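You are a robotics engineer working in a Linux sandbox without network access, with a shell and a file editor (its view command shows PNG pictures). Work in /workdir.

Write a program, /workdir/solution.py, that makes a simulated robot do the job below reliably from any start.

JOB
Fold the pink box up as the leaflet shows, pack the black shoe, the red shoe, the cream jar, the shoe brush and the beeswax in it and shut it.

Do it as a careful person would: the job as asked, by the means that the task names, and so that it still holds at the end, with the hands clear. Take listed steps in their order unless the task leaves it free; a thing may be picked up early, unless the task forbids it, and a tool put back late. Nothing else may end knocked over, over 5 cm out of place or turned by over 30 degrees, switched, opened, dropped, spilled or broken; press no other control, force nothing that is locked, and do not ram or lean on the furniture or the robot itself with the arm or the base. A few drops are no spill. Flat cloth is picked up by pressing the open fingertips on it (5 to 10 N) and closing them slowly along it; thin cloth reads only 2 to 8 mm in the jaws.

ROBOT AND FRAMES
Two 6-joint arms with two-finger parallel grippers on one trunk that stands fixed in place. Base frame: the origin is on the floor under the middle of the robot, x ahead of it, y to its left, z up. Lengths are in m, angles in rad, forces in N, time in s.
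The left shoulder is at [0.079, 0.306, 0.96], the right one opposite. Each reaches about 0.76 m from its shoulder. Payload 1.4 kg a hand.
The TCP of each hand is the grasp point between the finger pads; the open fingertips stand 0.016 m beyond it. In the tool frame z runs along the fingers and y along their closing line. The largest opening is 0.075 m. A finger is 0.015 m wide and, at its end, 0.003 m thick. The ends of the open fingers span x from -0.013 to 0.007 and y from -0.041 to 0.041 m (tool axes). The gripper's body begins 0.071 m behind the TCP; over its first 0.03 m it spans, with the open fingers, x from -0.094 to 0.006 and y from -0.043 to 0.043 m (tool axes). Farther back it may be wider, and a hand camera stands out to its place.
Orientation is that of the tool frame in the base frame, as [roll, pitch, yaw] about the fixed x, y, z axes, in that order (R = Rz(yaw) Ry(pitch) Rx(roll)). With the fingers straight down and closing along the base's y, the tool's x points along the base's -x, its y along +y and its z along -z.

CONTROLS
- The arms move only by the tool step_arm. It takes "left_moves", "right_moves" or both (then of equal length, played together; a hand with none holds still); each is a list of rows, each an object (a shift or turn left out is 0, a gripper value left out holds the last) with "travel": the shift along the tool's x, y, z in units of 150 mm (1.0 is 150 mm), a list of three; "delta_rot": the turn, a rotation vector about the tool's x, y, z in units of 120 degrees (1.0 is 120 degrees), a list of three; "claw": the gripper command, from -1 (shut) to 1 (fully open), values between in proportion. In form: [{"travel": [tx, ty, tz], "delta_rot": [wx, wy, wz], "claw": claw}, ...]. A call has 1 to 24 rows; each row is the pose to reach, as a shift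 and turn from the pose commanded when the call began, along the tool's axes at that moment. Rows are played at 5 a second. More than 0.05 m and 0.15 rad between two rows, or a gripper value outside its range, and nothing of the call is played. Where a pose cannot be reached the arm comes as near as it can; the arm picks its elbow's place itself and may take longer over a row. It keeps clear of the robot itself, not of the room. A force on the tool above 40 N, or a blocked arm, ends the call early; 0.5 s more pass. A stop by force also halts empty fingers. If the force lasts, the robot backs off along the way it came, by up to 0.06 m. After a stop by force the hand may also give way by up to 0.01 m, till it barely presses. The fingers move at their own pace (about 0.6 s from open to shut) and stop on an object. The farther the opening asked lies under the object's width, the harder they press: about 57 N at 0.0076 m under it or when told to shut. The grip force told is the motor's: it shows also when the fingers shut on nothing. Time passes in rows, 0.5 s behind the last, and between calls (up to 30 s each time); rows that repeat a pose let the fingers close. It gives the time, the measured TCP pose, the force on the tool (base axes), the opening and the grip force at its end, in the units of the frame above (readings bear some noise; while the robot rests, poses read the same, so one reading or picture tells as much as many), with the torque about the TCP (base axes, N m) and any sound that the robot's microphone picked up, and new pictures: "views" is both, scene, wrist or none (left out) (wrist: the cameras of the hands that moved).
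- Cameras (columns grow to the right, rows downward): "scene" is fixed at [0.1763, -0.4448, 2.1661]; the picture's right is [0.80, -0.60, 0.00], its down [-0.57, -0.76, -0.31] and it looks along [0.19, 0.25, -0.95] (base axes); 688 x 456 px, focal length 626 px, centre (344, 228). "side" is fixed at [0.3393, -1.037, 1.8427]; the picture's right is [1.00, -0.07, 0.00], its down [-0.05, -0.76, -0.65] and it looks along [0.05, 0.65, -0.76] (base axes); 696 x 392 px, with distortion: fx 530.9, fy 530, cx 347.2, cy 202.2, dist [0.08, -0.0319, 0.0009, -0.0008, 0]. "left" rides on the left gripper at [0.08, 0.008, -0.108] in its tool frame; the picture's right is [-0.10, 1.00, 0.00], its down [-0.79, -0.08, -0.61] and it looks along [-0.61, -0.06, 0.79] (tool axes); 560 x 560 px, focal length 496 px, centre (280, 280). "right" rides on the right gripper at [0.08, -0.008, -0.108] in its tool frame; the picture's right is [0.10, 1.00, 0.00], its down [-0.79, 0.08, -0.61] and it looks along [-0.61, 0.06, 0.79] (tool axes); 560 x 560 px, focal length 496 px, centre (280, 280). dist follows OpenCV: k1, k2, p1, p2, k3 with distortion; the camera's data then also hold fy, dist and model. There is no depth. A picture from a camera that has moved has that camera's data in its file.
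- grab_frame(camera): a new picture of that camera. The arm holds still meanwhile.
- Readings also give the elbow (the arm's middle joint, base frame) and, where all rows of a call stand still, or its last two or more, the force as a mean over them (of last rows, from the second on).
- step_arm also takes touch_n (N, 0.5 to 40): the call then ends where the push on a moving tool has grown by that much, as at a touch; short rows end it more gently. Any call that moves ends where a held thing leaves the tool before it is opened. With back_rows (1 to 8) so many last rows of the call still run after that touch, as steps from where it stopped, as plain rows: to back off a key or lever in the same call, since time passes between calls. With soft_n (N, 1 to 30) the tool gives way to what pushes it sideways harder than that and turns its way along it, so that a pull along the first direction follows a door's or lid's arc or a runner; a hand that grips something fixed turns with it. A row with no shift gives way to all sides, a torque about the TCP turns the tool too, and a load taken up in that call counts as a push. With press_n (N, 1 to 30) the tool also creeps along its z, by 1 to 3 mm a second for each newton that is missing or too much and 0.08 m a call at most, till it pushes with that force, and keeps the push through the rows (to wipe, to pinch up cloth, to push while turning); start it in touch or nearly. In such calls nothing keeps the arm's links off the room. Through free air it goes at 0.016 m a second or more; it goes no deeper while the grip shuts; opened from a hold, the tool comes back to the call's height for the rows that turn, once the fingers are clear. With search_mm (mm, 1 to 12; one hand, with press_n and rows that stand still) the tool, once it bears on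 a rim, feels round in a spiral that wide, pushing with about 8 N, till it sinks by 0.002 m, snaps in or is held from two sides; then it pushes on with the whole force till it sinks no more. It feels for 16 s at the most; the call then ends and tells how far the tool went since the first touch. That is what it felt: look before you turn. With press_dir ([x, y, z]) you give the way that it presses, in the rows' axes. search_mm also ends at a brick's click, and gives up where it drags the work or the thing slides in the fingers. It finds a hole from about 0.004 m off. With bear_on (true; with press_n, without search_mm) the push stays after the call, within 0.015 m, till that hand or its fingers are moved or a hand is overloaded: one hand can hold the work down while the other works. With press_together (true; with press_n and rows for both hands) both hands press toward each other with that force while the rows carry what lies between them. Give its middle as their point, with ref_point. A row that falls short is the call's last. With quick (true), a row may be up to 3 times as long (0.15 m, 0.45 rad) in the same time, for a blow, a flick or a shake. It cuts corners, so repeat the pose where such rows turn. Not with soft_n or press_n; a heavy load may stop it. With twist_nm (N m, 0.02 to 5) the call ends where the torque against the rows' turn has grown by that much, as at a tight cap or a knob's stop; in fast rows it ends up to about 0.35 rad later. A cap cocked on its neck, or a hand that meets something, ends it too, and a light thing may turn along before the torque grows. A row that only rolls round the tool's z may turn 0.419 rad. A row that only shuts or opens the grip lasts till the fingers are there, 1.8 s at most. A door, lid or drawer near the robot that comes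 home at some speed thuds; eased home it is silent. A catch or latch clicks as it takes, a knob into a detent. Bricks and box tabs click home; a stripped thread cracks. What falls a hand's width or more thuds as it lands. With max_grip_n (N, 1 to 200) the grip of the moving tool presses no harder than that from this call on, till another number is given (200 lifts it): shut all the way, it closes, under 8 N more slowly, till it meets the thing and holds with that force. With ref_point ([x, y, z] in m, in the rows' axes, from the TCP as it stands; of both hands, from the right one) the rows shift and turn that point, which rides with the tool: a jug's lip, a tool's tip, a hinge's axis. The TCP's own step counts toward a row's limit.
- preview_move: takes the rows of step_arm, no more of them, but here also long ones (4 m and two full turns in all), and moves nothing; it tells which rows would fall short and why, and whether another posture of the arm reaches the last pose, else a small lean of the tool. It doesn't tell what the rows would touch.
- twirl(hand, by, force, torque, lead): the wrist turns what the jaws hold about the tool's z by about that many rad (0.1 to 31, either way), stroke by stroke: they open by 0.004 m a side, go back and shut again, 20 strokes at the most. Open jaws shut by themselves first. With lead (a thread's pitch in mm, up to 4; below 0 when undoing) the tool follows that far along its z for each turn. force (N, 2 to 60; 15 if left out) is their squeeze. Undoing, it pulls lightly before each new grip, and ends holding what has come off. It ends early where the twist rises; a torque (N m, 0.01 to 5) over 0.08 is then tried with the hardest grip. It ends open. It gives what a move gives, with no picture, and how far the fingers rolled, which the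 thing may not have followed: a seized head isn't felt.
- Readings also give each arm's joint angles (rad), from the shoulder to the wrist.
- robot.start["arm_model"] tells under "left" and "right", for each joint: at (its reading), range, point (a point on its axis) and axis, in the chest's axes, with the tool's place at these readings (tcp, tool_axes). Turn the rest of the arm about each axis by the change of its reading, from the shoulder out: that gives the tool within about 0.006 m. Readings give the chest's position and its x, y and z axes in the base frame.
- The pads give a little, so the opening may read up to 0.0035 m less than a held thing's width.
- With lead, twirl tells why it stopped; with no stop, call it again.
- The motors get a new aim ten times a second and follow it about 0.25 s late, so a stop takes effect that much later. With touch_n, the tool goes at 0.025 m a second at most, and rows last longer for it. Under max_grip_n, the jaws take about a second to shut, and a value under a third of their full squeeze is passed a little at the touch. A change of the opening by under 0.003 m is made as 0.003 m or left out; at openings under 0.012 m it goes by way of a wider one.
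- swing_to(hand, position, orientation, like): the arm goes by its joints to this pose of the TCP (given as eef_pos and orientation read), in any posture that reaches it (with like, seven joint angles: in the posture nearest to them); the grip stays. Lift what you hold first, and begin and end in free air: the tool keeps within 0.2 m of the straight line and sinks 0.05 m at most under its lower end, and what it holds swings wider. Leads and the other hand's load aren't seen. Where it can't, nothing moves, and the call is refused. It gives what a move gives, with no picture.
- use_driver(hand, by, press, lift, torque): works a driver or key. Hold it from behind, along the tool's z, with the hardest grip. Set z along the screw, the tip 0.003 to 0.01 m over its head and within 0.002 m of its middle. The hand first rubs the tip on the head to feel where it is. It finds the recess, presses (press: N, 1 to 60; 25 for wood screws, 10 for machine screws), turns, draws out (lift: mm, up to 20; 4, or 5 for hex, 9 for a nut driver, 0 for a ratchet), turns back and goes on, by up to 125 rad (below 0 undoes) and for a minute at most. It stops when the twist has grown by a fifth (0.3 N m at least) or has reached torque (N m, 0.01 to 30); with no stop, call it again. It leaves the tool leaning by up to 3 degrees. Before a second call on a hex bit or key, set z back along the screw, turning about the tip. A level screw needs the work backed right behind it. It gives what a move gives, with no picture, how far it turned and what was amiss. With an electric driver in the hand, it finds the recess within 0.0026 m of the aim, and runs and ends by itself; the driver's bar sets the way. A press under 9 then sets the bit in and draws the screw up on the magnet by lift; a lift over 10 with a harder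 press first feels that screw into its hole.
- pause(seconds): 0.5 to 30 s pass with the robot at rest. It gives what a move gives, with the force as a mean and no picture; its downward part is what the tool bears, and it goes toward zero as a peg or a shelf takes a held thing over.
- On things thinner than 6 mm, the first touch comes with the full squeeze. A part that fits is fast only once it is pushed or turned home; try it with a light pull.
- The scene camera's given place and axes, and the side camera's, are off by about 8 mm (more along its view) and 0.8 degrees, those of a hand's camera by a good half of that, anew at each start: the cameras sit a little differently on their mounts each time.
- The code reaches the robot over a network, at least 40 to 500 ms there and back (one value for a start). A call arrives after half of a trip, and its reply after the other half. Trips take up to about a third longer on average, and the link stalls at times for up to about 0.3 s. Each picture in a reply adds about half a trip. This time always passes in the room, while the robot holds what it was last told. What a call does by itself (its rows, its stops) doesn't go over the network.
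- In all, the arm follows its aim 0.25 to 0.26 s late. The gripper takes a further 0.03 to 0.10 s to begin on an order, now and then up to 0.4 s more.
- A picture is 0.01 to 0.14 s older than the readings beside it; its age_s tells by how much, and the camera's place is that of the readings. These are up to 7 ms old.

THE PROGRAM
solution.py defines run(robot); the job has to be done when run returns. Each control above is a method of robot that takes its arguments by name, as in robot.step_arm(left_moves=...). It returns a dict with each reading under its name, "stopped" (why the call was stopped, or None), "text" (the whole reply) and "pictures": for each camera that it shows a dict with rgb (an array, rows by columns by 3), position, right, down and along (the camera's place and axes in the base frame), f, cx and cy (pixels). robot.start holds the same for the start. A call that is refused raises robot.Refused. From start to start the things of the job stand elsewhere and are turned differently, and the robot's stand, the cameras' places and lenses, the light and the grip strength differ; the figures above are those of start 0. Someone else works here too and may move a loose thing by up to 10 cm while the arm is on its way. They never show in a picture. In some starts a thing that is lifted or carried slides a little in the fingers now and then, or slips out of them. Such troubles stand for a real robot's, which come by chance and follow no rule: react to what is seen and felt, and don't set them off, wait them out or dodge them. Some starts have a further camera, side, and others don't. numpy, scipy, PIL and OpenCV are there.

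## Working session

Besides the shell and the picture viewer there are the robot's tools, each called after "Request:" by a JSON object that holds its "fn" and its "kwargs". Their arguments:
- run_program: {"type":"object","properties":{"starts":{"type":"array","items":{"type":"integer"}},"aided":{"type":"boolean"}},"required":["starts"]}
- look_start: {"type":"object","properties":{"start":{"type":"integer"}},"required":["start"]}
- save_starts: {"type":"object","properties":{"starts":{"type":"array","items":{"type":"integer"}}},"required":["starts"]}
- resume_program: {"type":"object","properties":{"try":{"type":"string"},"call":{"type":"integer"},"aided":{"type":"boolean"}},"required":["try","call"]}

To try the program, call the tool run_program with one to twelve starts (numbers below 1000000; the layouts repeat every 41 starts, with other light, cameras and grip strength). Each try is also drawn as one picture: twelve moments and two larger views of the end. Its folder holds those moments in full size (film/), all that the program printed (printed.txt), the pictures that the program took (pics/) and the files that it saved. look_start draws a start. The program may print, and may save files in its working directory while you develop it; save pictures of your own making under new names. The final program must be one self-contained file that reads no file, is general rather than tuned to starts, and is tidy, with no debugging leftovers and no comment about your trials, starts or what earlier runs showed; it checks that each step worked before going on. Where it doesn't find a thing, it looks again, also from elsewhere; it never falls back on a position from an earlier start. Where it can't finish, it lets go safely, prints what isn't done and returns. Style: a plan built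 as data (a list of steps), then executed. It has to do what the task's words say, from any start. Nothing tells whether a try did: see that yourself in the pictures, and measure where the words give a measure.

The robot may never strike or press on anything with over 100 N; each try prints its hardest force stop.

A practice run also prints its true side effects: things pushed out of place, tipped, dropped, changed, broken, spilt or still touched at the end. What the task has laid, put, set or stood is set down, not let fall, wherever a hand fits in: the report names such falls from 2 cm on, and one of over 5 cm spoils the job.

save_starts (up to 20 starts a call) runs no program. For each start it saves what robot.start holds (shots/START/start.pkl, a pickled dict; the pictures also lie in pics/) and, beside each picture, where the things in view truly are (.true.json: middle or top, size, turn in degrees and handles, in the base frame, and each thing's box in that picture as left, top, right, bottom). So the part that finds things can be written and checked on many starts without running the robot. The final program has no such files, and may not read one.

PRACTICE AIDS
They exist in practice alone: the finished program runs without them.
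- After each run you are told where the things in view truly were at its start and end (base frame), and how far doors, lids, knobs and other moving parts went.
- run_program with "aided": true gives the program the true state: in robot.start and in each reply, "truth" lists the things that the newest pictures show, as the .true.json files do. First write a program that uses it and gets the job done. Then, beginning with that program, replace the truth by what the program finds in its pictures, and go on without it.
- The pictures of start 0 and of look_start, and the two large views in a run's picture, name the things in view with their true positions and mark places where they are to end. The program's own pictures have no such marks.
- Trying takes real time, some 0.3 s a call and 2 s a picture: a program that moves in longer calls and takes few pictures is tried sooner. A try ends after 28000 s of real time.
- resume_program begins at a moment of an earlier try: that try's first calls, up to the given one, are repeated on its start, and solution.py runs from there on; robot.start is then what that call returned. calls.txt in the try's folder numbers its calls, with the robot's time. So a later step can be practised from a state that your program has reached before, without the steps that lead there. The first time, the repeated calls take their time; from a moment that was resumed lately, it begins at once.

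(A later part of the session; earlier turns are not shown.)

```bash
cd /workdir; ls; wc -l src/*
```

```text
__pycache__
alldry.sh
dev.py
dry.py
dryrun.py
ed.py
empty.py
fit1.py
fit2.py
lib0.py
lib1.py
lib2.py
log.pkl
maps.py
mk.sh
mont.py
off1.py
off2.py
off3.py
off4.py
off5.py
old
pics
runs
scan1.py
scan2.py
shots
solution.py
src
start0
summ.py
t0.py
t1.py
t2.py
t3.py
t5.py
t6.py
t7.py
tab.py
top.py
v
vdev.py
x1.py
x2.py
x3.py
x4.py
x5.py
y1.py
y10.py
y11.py
y2.py
y3.py
y4.py
y5.py
y6.py
y7.py
y8.py
y9.py
z1.py
   254 src/a_geom.py
    93 src/b_box.py
   198 src/c_arm.py
   288 src/d_see.py
   126 src/d_things.py
   198 src/e_start.py
   180 src/f_plan.py
   394 src/g_fold.py
   178 src/h_pack.py
   160 src/i_move.py
   105 src/j_shut.py
   182 src/k_run.py
  2356 total
```

```bash
cd /workdir; cat src/a_geom.py src/b_box.py
```

```text
"""Fold the pink box from its flat blank, pack five things into it and shut it.

Lengths are in mm and poses are 4x4 matrices. Angles are in degrees, but for joint angles (rad).
The geometry works on whole arrays of poses at once.
"""
import contextlib
import copy
import functools
import itertools
import re

import cv2
import numpy as np
from scipy.ndimage import map_coordinates, maximum_filter1d
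from scipy.spatial import cKDTree
from scipy.spatial.transform import Rotation

HANDS = ("left", "right")
OTHER = {"left": "right", "right": "left"}
SIDE = {"left": 1, "right": -1}
TABLE = 740.0
ENDS = ("left", "right")
NOTHING = np.zeros((0, 3))
THINGS = {"black shoe": (112, 45, 30), "red shoe": (112, 45, 30), "cream jar": (44, 44, 30),
          "shoe brush": (85, 26, 26), "beeswax": (50, 30, 22)}


class Stuck(Exception):
    """A step cannot be finished."""


def expect(condition, trouble):
    if not condition:
        raise Stuck(trouble)


# ---------------------------------------------------------------- poses

def sin(degrees):
    return np.sin(np.radians(degrees))


def cos(degrees):
    return np.cos(np.radians(degrees))


def bearing(x, y):
    return np.degrees(np.arctan2(y, x))


def wrap(degrees, period=360.0):
    return (degrees + period / 2) % period - period / 2


def length(vectors):
    return np.linalg.norm(vectors, axis=-1)


def unit(vectors):
    return vectors / (length(vectors)[..., None] + 1e-12)


def shift(x=0.0, y=0.0, z=0.0):
    pose = np.zeros(np.broadcast(x, y, z).shape + (1, 1)) + np.eye(4)
    pose[..., 0, 3], pose[..., 1, 3], pose[..., 2, 3] = x, y, z
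    return pose


def _about(i, j, degrees):
    pose = np.zeros(np.shape(degrees) + (1, 1)) + np.eye(4)
    pose[..., i, i] = pose[..., j, j] = cos(degrees)
    pose[..., j, i] = sin(degrees)
    pose[..., i, j] = -pose[..., j, i]
    return pose


def rx(degrees):
    return _about(1, 2, degrees)


def ry(degrees):
    return _about(2, 0, degrees)


def rz(degrees):
    return _about(0, 1, degrees)


def pose_of(axes, position=(0, 0, 0)):
    pose = shift(*position)
    pose[:3, :3] = axes
    return pose


def nudge(six):
    """The pose of a shift (mm) and a rotation vector (degrees)."""
    return pose_of(cv2.Rodrigues(np.radians(six[3:6]))[0], six[:3])


def inverse(pose):
    result = pose.copy()
    result[..., :3, :3] = pose[..., :3, :3].swapaxes(-1, -2)
    result[..., :3, 3:] = -result[..., :3, :3] @ pose[..., :3, 3:]
    return result


def apply(pose, points):
    offset = pose[..., :3, 3]
    return np.asarray(points, float) @ pose[..., :3, :3].swapaxes(-1, -2) + (offset if np.ndim(points) == 1 else offset[..., None, :])


def turn_of(pose):
    return Rotation.from_matrix(pose[:3, :3]).as_rotvec(degrees=True)


def blend(a, b, share):
    step = inverse(a) @ b
    return a @ nudge(np.r_[step[:3, 3], turn_of(step)] * share)


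def box_at(x, y, yaw):
    return shift(x, y, TABLE) @ rz(yaw)


def place_of(pose):
    return np.array([*pose[:2, 3], bearing(*pose[:2, 0])])


def apart(this, that, period=360):
    """How far two things on the table are from each other, in mm and in degrees."""
    step = place_of(this) - place_of(that)
    return np.array([length(step[:2]), abs(wrap(step[2], period))])


def grid(*axes):
    return np.array(list(itertools.product(*axes)), float)


# ---------------------------------------------------------------- kinematics

DOWN = ry(180)                      # fingers straight down, closing along y
TIP = 16.0                          # the fingertips' place along the tool's z
OPEN = 75.0
UPPER_ARM, FOREARM, FOREARM_DROP, WRIST = 264.0, 245.0, 60.0, 74.0
LOWER_ARM, ELBOW_ZERO = np.hypot(FOREARM, FOREARM_DROP), 90 - bearing(FOREARM, FOREARM_DROP)
FOOT = {hand: shift(60, 300 * SIDE[hand], 960) for hand in HANDS}
LINK_STEPS = (shift(), shift(20), shift(z=UPPER_ARM), shift(FOREARM, 0, FOREARM_DROP), shift(WRIST), shift())
FLANGE = ry(90) @ shift(44.0, 0, 166.4)
AXES = (2, 1, 1, 1, 2, 0)
LOW = np.array([-2.58, -1.536, -1.536, -1.536, -1.536, -2.059])
HIGH = np.array([2.58, 2.059, 1.483, 1.536, 1.536, 2.059])
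STIFFNESS = np.array([80e3, 80e3, 80e3, 10e3, 10e3, 10e3])      # N mm / rad
FLEX = np.array([0.5, 0.5, 1.0, 15.0, 15.0, 15.0]) * 1e-6       # rad / N mm, unseen by the motors
LOAD_FLEX = 0.4 * FLEX
FRICTION = np.array([0.004, 0.0045, 0.004, 0.005, 0.005, 0.005])  # rad by which a joint trails
LINK_WEIGHTS = ((1, (0, 0, 132), 12.8), (2, (122, 0, 30), 9.8), (3, (0, 0, 0), 4.4),
                (4, (0, 0, 0), 3.9), (6, (-30, 0, -100), 7.4))


def links(hand, q):
    """The frames of the six joints and of the tool."""
    frames, frame = [], FOOT[hand]
    for step, axis, angle in zip(LINK_STEPS, AXES, np.moveaxis(np.degrees(q), -1, 0)):
        frame = frame @ step @ (rx, ry, rz)[axis](angle)
        frames.append(frame)
    return frames + [frame @ FLANGE]


def forward(hand, q):
    return links(hand, q)[6]


def solve(hand, pose):
    """The joint angles for a tool pose."""
    wrist = inverse(FOOT[hand]) @ pose @ inverse(FLANGE)
    x, y, z = np.moveaxis(wrist[..., :3, 3], -1, 0)
    swivel = bearing(x, y)
    axes = rz(-swivel) @ wrist
    pitch, yaw = bearing(axes[..., 0, 0], -axes[..., 2, 0]), np.degrees(np.arcsin(np.clip(axes[..., 1, 0], -1, 1)))
    rest = rz(-yaw) @ ry(-pitch) @ axes
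    out, up = np.hypot(x, y) - 20 - WRIST * cos(pitch), z + WRIST * sin(pitch)
    bend = np.degrees(np.arccos(np.clip((out ** 2 + up ** 2 - UPPER_ARM ** 2 - LOWER_ARM ** 2) / (2 * UPPER_ARM * LOWER_ARM), -1, 1)))
    shoulder, elbow = bearing(up, out) - bearing(UPPER_ARM + LOWER_ARM * cos(bend), LOWER_ARM * sin(bend)), bend - ELBOW_ZERO
    return np.radians(np.stack([swivel, shoulder, elbow, wrap(pitch - shoulder - elbow), yaw,
                                bearing(rest[..., 1, 1], rest[..., 2, 1])], -1))


def slack(q):
    """How far joint angles lie inside the arm's limits, in mm or in hundredths of a radian; below 0 is out of reach."""
    bend = np.maximum(np.degrees(q[..., 2]) + ELBOW_ZERO, 0)
    span = np.hypot(UPPER_ARM + LOWER_ARM * cos(bend), LOWER_ARM * sin(bend))
    return np.minimum(100 * np.minimum(q - LOW, HIGH - q).min(-1), UPPER_ARM + LOWER_ARM - 4 - span)


def torques(frames, point, force):
    """The joint torques with which the arm exerts a force at a point."""
    origins = np.stack([frame[..., :3, 3] for frame in frames[:6]], -2)
    axes = np.stack([frame[..., :3, axis] for frame, axis in zip(frames, AXES)], -2)
    return (np.cross(point[..., None, :] - origins, np.asarray(force)[..., None, :]) * axes).sum(-1)


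def sag(frames):
    """How far the links bend beyond the motors under their own weight."""
    return FLEX * sum(torques(frames, apply(frames[link], centre), (0, 0, -weight)) * (np.arange(6) <= link)
                      for link, centre, weight in LINK_WEIGHTS)


# The arm as balls (centre and radius), link by link. The jaws' balls are counted from the pad.
JAW_BALLS = np.array([(7, 1, 9, 0), (-15, 19, -19, 0), (-65, 32, -50, 0), (16, 9, -53, 2)])
LINK_BALLS = {6: np.array([(-93, 50, -69, 1), (-93, -50, -69, 1), (-59, 50, -92, 0), (-59, -50, -92, 0), (-12, 48, -81, 0),
                           (-12, -48, -81, 0), (-103, 0, -84, 2), (-28, 0, -133, 26), (-40, 0, -165, 28), (-54, 0, -153, 30),
                           (10, 0, -118, 0), (47, 0, -128, 2), (87, 0, -125, 9)]),
              4: np.array([(-4, 0, -16, 33)]),
              3: np.array([(10, 0, 0, 52), (78, 0, 60, 37), (57, 0, 59, 36), (-5, 29, 7, 26), (-5, -29, 7, 26), (72, 0, 38, 34)]),
              2: np.array([(212, 0, 52, 43), (175, 0, 53, 36), (143, 0, 75, 41), (100, 0, 59, 33), (25, 0, 68, 80), (-4, 0, 2, 62)])}
RADII = np.concatenate([JAW_BALLS, JAW_BALLS, *LINK_BALLS.values()])[:, 3].astype(np.float32)
BEHIND_HAND = slice(2 * len(JAW_BALLS) + len(LINK_BALLS[6]), None)
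BEAM = np.array([(-100, -430, 782), (166, 430, 870)])           # it carries the arms


def balls(frames, gap):
    jaw = JAW_BALLS[:, :3] + np.multiply.outer(gap, [(0, 0.5, 0)])
    return np.concatenate([apply(frames[6], jaw), apply(frames[6], jaw * (1, -1, 1))]
                          + [apply(frames[link], group[:, :3]) for link, group in LINK_BALLS.items()], -2).astype(np.float32)


def beam_distance(points):
    return length(np.maximum(np.maximum(BEAM[0] - points, points - BEAM[1]), 0))


# The hand more finely: a finger's far edge and thickness along the tool's z, and the blocks behind the fingers.
FINGER_Z, FINGER_EDGE, FINGER_BACK = (-40, -31, -12, TIP), (-94, -45, -27, -6.3), (24, 15.4, 7.5, 2.7)
BLOCKS = np.array([((-94, -45, -90), (7, 45, -62)), ((-76, -32, -200), (-12, 32, -85)), ((0, -20, -138), (98, 20, -104))])


def hand_clearance(tool, gap, points):
    """How far the hand is from the nearest of the points."""
    if not len(points):
        return np.full(np.shape(gap), np.inf)
    x, y, z = np.moveaxis(apply(inverse(tool), points).astype(np.float32), -1, 0)
    aside = abs(y) - np.asarray(gap)[..., None] / 2
    parts = [(0.75 * (np.interp(z, FINGER_Z, FINGER_EDGE) - x), x - 6.6, -aside, aside - np.interp(z, FINGER_Z, FINGER_BACK), z - TIP, -70 - z)]
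    parts += [(low[0] - x, x - high[0], abs(y) - high[1], low[2] - z, z - high[2]) for low, high in BLOCKS.astype(np.float32)]
    return np.min([functools.reduce(np.maximum, sides).min(-1) for sides in parts], 0)


def hand_bottom(tool, gap):
    """The height of the hand's lowest point, its fingers aside."""
    up = tool[..., 2, :3]
    knuckles = np.minimum(-94 * up[..., 0], 6.6 * up[..., 0]) - abs(up[..., 1]) * (gap / 2 + 24) - 40 * up[..., 2]
    blocks = (BLOCKS * up[..., None, None, :]).min(-2).sum(-1).min(-1)
    return tool[..., 2, 3] + np.minimum(knuckles, blocks)


# ---------------------------------------------------------------- the blank

CARD = 3.0


def _mirrored(half):
    return half + [(-x, y) for x, y in reversed(half)]


def _panels():
    """name: (parent, a point of the crease, bearing away from the crease, outline), all in the flat blank."""
    panels = {
        "base": (None, None, None, _mirrored([(121.5, -70.7), (121.5, 67.4)])),
        "front wall": ("base", (0, -70.7), -90, _mirrored([(121.7, -111.8), (121.7, -70.7)])),
        "wall top": ("front wall", (0, -111.8), -90, _mirrored([(119, -118.4), (119, -111.8)])),
        "inner wall": ("wall top", (0, -118.4), -90, _mirrored([(116.1, -158.3), (119, -118.4)])),
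        "back wall": ("base", (0, 67.4), 90, _mirrored([(121.7, 67.4), (121.7, 108.5)])),
        "lid": ("back wall", (0, 108.5), 90, _mirrored([(117.4, 108.5), (117.4, 236.6)])),
        "lid flap": ("lid", (0, 236.6), 90, _mirrored([(111.9, 236.6), (100.7, 269.1)])),
    }
    for end, sign in (("left", -1), ("right", 1)):
        outward = 90 - 90 * sign
        for name, parent, crease, away, outline in (
                ("side", "base", (121.5, -1.8), outward, [(121.5, -67.4), (162.6, -67.4), (162.6, 63.8), (121.5, 63.8)]),
                ("front ear", end + " side", (142.8, -67.4), -90,
                 [(124.7, -121.2), (150.9, -121.2), (160.9, -101), (160.9, -67.4), (124.7, -67.4)]),
                ("back ear", end + " side", (142.8, 63.8), 90,
                 [(124.7, 63.8), (160.9, 63.8), (160.9, 92), (150.9, 112.2), (124.7, 112.2)]),
                ("wing", "lid", (117.4, 183.0), outward,
                 [(117.4, 114.3), (124.5, 116), (131, 120.7), (138.5, 129.2), (150.3, 149.4), (150.3, 216.9), (117.4, 229.7)]),
                ("tab", "inner wall", None, None, [(50.6, -161.2), (82.5, -161.2), (84.5, -158.3), (48.6, -158.3)])):
            panels[f"{end} {name}"] = (parent, crease and (sign * crease[0], crease[1]), away,
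                                       [(sign * x, y) for x, y in outline[::sign]])
    return panels


PANELS = _panels()
HINGES = [name for name, panel in PANELS.items() if panel[1]]
CREASE = {name: shift(*PANELS[name][1], CARD / 2) @ rz(PANELS[name][2]) for name in HINGES}
UNCREASE = {name: inverse(frame) for name, frame in CREASE.items()}


def _rim(outline, spacing=4.0):
    """Points along a counter-clockwise outline at mid thickness, and the outline's direction there."""
    points, directions = [], []
    for a, b in zip(outline, outline[1:] + outline[:1]):
        a, b = np.array([*a, CARD / 2]), np.array([*b, CARD / 2])
        count = int(length(b - a) // spacing)
        points += [a + (b - a) * (i + 0.5) / count for i in range(count)]
        directions += [unit(b - a)] * count
    return np.array(points), np.array(directions)


RIMS = {name: _rim(panel[3]) for name, panel in PANELS.items()}
SLABS = {name: np.array([(x, y, z) for x, y in panel[3] for z in (0, CARD)]) for name, panel in PANELS.items()}
FACES = {name: rim[0][::2] for name, rim in RIMS.items()}
FACES["lid"] = np.r_[FACES["lid"], grid(range(-102, 103, 17), range(124, 222, 16), [CARD / 2])]


def unfold(box, angles):
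    """The pose that carries each panel from the flat blank to its place."""
    poses = {}
    for name, (parent, crease, _, _) in PANELS.items():
        poses[name] = poses[parent] if parent else box
        if crease:
            poses[name] = poses[name] @ CREASE[name] @ ry(-angles[name]) @ UNCREASE[name]
    return poses


def crease_frame(angles, name):
    return unfold(np.eye(4), angles)[PANELS[name][0]] @ CREASE[name]


def family(*names):
    """Panels with all that hangs on them."""
    children = [child for child, panel in PANELS.items() if panel[0] in names]
    return [*names, *family(*children)] if names else []


def surface(angles, without=(), lowest=12.0):
    """Points on the panels that stand off the table, in the box's frame."""
    parts = [apply(pose, FACES[name]) for name, pose in unfold(np.eye(4), angles).items() if name not in without]
    points = np.concatenate(parts)
    return points[points[:, 2] > lowest]


def thing_points(name):
    long, wide, high = THINGS[name]
    points = grid(np.linspace(-long / 2, long / 2, long // 9), np.linspace(-wide / 2, wide / 2, wide // 9), (2, high / 2, high))
    return points[length(points[:, :2]) < long / 2 + 2] if long == wide else points
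```

```bash
cd /workdir; cat src/c_arm.py
```

```text
# ---------------------------------------------------------------- arms

class Pose:
    """Where the tool is to be: its true pose, the jaws' opening and the force it exerts at a point of the tool."""

    def __init__(self, tool, gap=None, force=(0, 0, 0), at=(0, 0, TIP)):
        self.tool, self.gap = tool, gap
        self.force, self.at = np.array(force, float), np.array(at, float)

    def toward(self, other, share):
        gap = None if other.gap is None else self.gap + (other.gap - self.gap) * share
        at = other.at if other.force.any() else self.at
        return Pose(blend(self.tool, other.tool, share), gap, self.force + (other.force - self.force) * share, at)

    def moved(self, frame):
        return Pose(frame @ self.tool, self.gap, self.force @ frame[:3, :3].T, self.at)

    def point(self, tool=None):
        return apply(self.tool if tool is None else tool, self.at[..., None, :])[..., 0, :]

    def __getitem__(self, index):
        return Pose(self.tool[index], self.gap[index], self.force[index], self.at[index])


def stack(poses):
    """Many poses as one that holds arrays."""
    return Pose(*(np.array([getattr(pose, name) for pose in poses], float) for name in ("tool", "gap", "force", "at")))


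class Arm:
    """One arm, steered in true poses: its calibration, give under load and friction are made up for."""

    def __init__(self, cell, hand):
        self.cell, self.hand, self.calibrated, self.load = cell, hand, False, None
        self.goal = Pose(np.eye(4), self.gap())
        self.resume()

    def reading(self, name):
        return self.cell.readings[f"{self.hand}_{name}"]

    def read_pose(self):
        return pose_of(Rotation.from_euler("xyz", self.reading("orientation")).as_matrix(),
                       np.array(self.reading("eef_pos")) * 1000)

    def joints(self):
        return solve(self.hand, self.read_pose())

    def gap(self):
        return self.reading("finger_gap") * 1000

    def force(self):
        return np.array(self.reading("ft_force"))

    def bent_joints(self):
        """The joint angles with the links' bend under their weight and under the force asked for."""
        q = self.joints()
        frames = links(self.hand, q)
        return q + sag(frames) - LOAD_FLEX * torques(frames, self.goal.point(frames[6]), self.goal.force)

    def tool(self):
        world = self.cell.world
        return world.stand(self.hand) @ forward(self.hand, self.bent_joints() + world.offsets(self.hand))

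    def push(self):
        """The force that the tool exerts, from how far its joints give way."""
        q = self.joints()
        frames = links(self.hand, q)
        give = (torques(frames, self.goal.point(frames[6]), np.eye(3)) / STIFFNESS).T
        return np.linalg.lstsq(give, self.command - self.trail - self.trim - q, rcond=None)[0]

    def plan(self, pose):
        """The readings to expect at a pose, the command that gives them, and the margin to the arm's limits."""
        q = solve(self.hand, inverse(self.cell.world.stand(self.hand)) @ pose.tool)
        frames = links(self.hand, q)
        load = torques(frames, pose.point(frames[6]), pose.force)
        expected = q - self.cell.world.offsets(self.hand) - sag(frames) + LOAD_FLEX * load
        command = expected + load / STIFFNESS
        return expected, command, np.minimum(slack(q), slack(command))

    def swing(self, pose):
        """Go by the joints to a pose in free air."""
        expected, command, margin = self.plan(pose)
        if margin < 0:
            raise Stuck(f"the {self.hand} arm cannot reach its place")
        target, sign = forward(self.hand, command), -SIDE[self.hand]
        like = [sign * command[0], command[1], 0.0, command[2] + np.pi / 2, command[3],
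                np.pi / 2 - sign * command[4], sign * command[5]]
        self.cell.call("swing_to", hand=self.hand, position=(target[:3, 3] / 1000).tolist(),
                       orientation=Rotation.from_matrix(target[:3, :3]).as_euler("xyz").tolist(),
                       like=[float(angle) for angle in like])
        self.goal = Pose(pose.tool, self.goal.gap)
        self.command, self.aim = command, command
        self.trail, self.trim = np.zeros(6), np.zeros(6)
        if pose.gap is not None and abs(pose.gap - self.goal.gap) > 0.5:
            self.move(pose)

    def row_count(self, before, after, step, turn):
        """How many rows the way between two poses takes."""
        _, commands, margins = self.plan(stack([before, after]))
        if margins[1] < 0:
            raise Stuck(f"the {self.hand} arm cannot reach its place")
        way = inverse(forward(self.hand, commands[0])) @ forward(self.hand, commands[1])
        return int(max(length(way[:3, 3]) / step, length(turn_of(way)) / turn)) + 1

    def encode(self, rows):
        """The rows of one call of step_arm; each joint is led by as much as its friction holds it back."""
        origin, moves = inverse(forward(self.hand, self.command)), []
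        for pose, aim in zip(rows, self.plan(stack(rows))[1]):
            self.trail = np.clip(self.trail + 2 * (aim - self.aim), -FRICTION, FRICTION)
            self.goal, self.aim = pose, aim
            self.command = np.clip(aim + self.trail + self.trim, LOW + 0.003, HIGH - 0.003)
            way = origin @ forward(self.hand, self.command)
            moves.append({"travel": (way[:3, 3] / 150).tolist(), "delta_rot": (turn_of(way) / 120).tolist(),
                          "claw": float(np.clip(2 * pose.gap / OPEN - 1, -1, 1))})
        return moves

    def move(self, *poses, **options):
        self.cell.move({self: poses}, **options)

    def settle(self, within=0.8):
        """Trim the command in free air till the fingertips stand where they should."""
        for _ in range(4):
            miss = inverse(self.goal.tool) @ self.tool()
            if np.linalg.norm(apply(miss, (0, 0, TIP)) - (0, 0, TIP)) < within and np.linalg.norm(turn_of(miss)) < 0.5:
                return
            error = self.plan(self.goal)[0] - self.joints()
            self.trail = np.clip(self.trail + 4 * error, -FRICTION, FRICTION)
            self.trim = np.clip(self.trim + 0.7 * error, -0.012, 0.012)
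            self.move(self.goal)

    def resume(self):
        """Take the arm's measured place as its command, after a call that ended short."""
        self.goal = Pose(np.eye(4), self.goal.gap)
        self.goal.tool = self.tool()
        self.command, self.aim = self.joints(), self.joints()
        self.trail, self.trim = np.zeros(6), np.zeros(6)


class Cell:
    """The robot, its latest readings and what is known of its surroundings."""

    def __init__(self, robot):
        self.robot, self.readings = robot, robot.start
        self.world = World()
        self.near_edge, self.left_edge = 0.0, 1000.0
        self.fixtures, self.things, self.packed, self.put_aside = NOTHING, {}, {}, set()
        self.clicks, self.station, self.setbacks = 0, self.world.box(), []
        self.arms = {hand: Arm(self, hand) for hand in HANDS}

    def inside_table(self, points):
        return np.minimum(points[..., 0] - self.near_edge, self.left_edge - points[..., 1])

    def contents(self):
        """Points on the packed things, in the box's frame."""
        return np.concatenate([NOTHING] + [apply(pose, thing_points(name)) for name, pose in self.packed.items()])

    def loose_points(self, without=None):
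        return np.concatenate([NOTHING] + [apply(pose, thing_points(name)) for name, pose in self.things.items() if name != without])

    def obstacles(self, without=None):
        """Points on all that stands on the table."""
        box = apply(self.world.box(), np.r_[surface(self.world.angles()), self.contents()])
        return np.r_[self.fixtures, box, self.loose_points(without)]

    def call(self, name, **arguments):
        reply = getattr(self.robot, name)(**arguments)
        if "left_eef_pos" in reply:
            self.readings = reply
        self.clicks += sum(line.count("click") for line in reply["text"].splitlines() if line.startswith("heard"))
        return reply

    def move(self, ways, step=25.0, turn=6.0, holding=False, **options):
        """Move one arm, or both in step, through poses. A slip from the jaws is a fault only while holding."""
        rows = {arm: [arm.goal] for arm in ways}
        for poses in zip(*ways.values()):
            ends = {arm: Pose(pose.tool, rows[arm][-1].gap if pose.gap is None else pose.gap, pose.force, pose.at)
                    for arm, pose in zip(ways, poses)}
            count = max(arm.row_count(rows[arm][-1], end, step, turn) for arm, end in ends.items())
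            for arm, end in ends.items():
                rows[arm] += [rows[arm][-1].toward(end, (i + 1) / count) for i in range(count)]
        count = len(next(iter(rows.values())))
        for first in range(1, count, 24):
            kept = {arm: arm.goal for arm in self.arms.values()}
            reply = self.call("step_arm", **{f"{arm.hand}_moves": arm.encode(way[first:first + 24]) for arm, way in rows.items()}, **options)
            if reply["stopped"] or "out of reach" in reply["text"]:
                for arm in self.arms.values():
                    arm.resume()
                row = re.search(r"stopped in row (\d+)", reply["text"])
                if holding or not row or "left the tool" not in (reply["stopped"] or ""):
                    raise Stuck(f"a move was cut short ({reply['stopped'] or 'out of reach'})")
                rest = first + int(row[1]) - 1
                return self.move({arm: rows.get(arm, [goal] * count)[rest:] for arm, goal in kept.items()}, step, turn, **options)

    def look(self, camera):
        picture = self.call("grab_frame", camera=camera)["pictures"][camera]
        return View(camera, picture, self.arms.get(camera))
```

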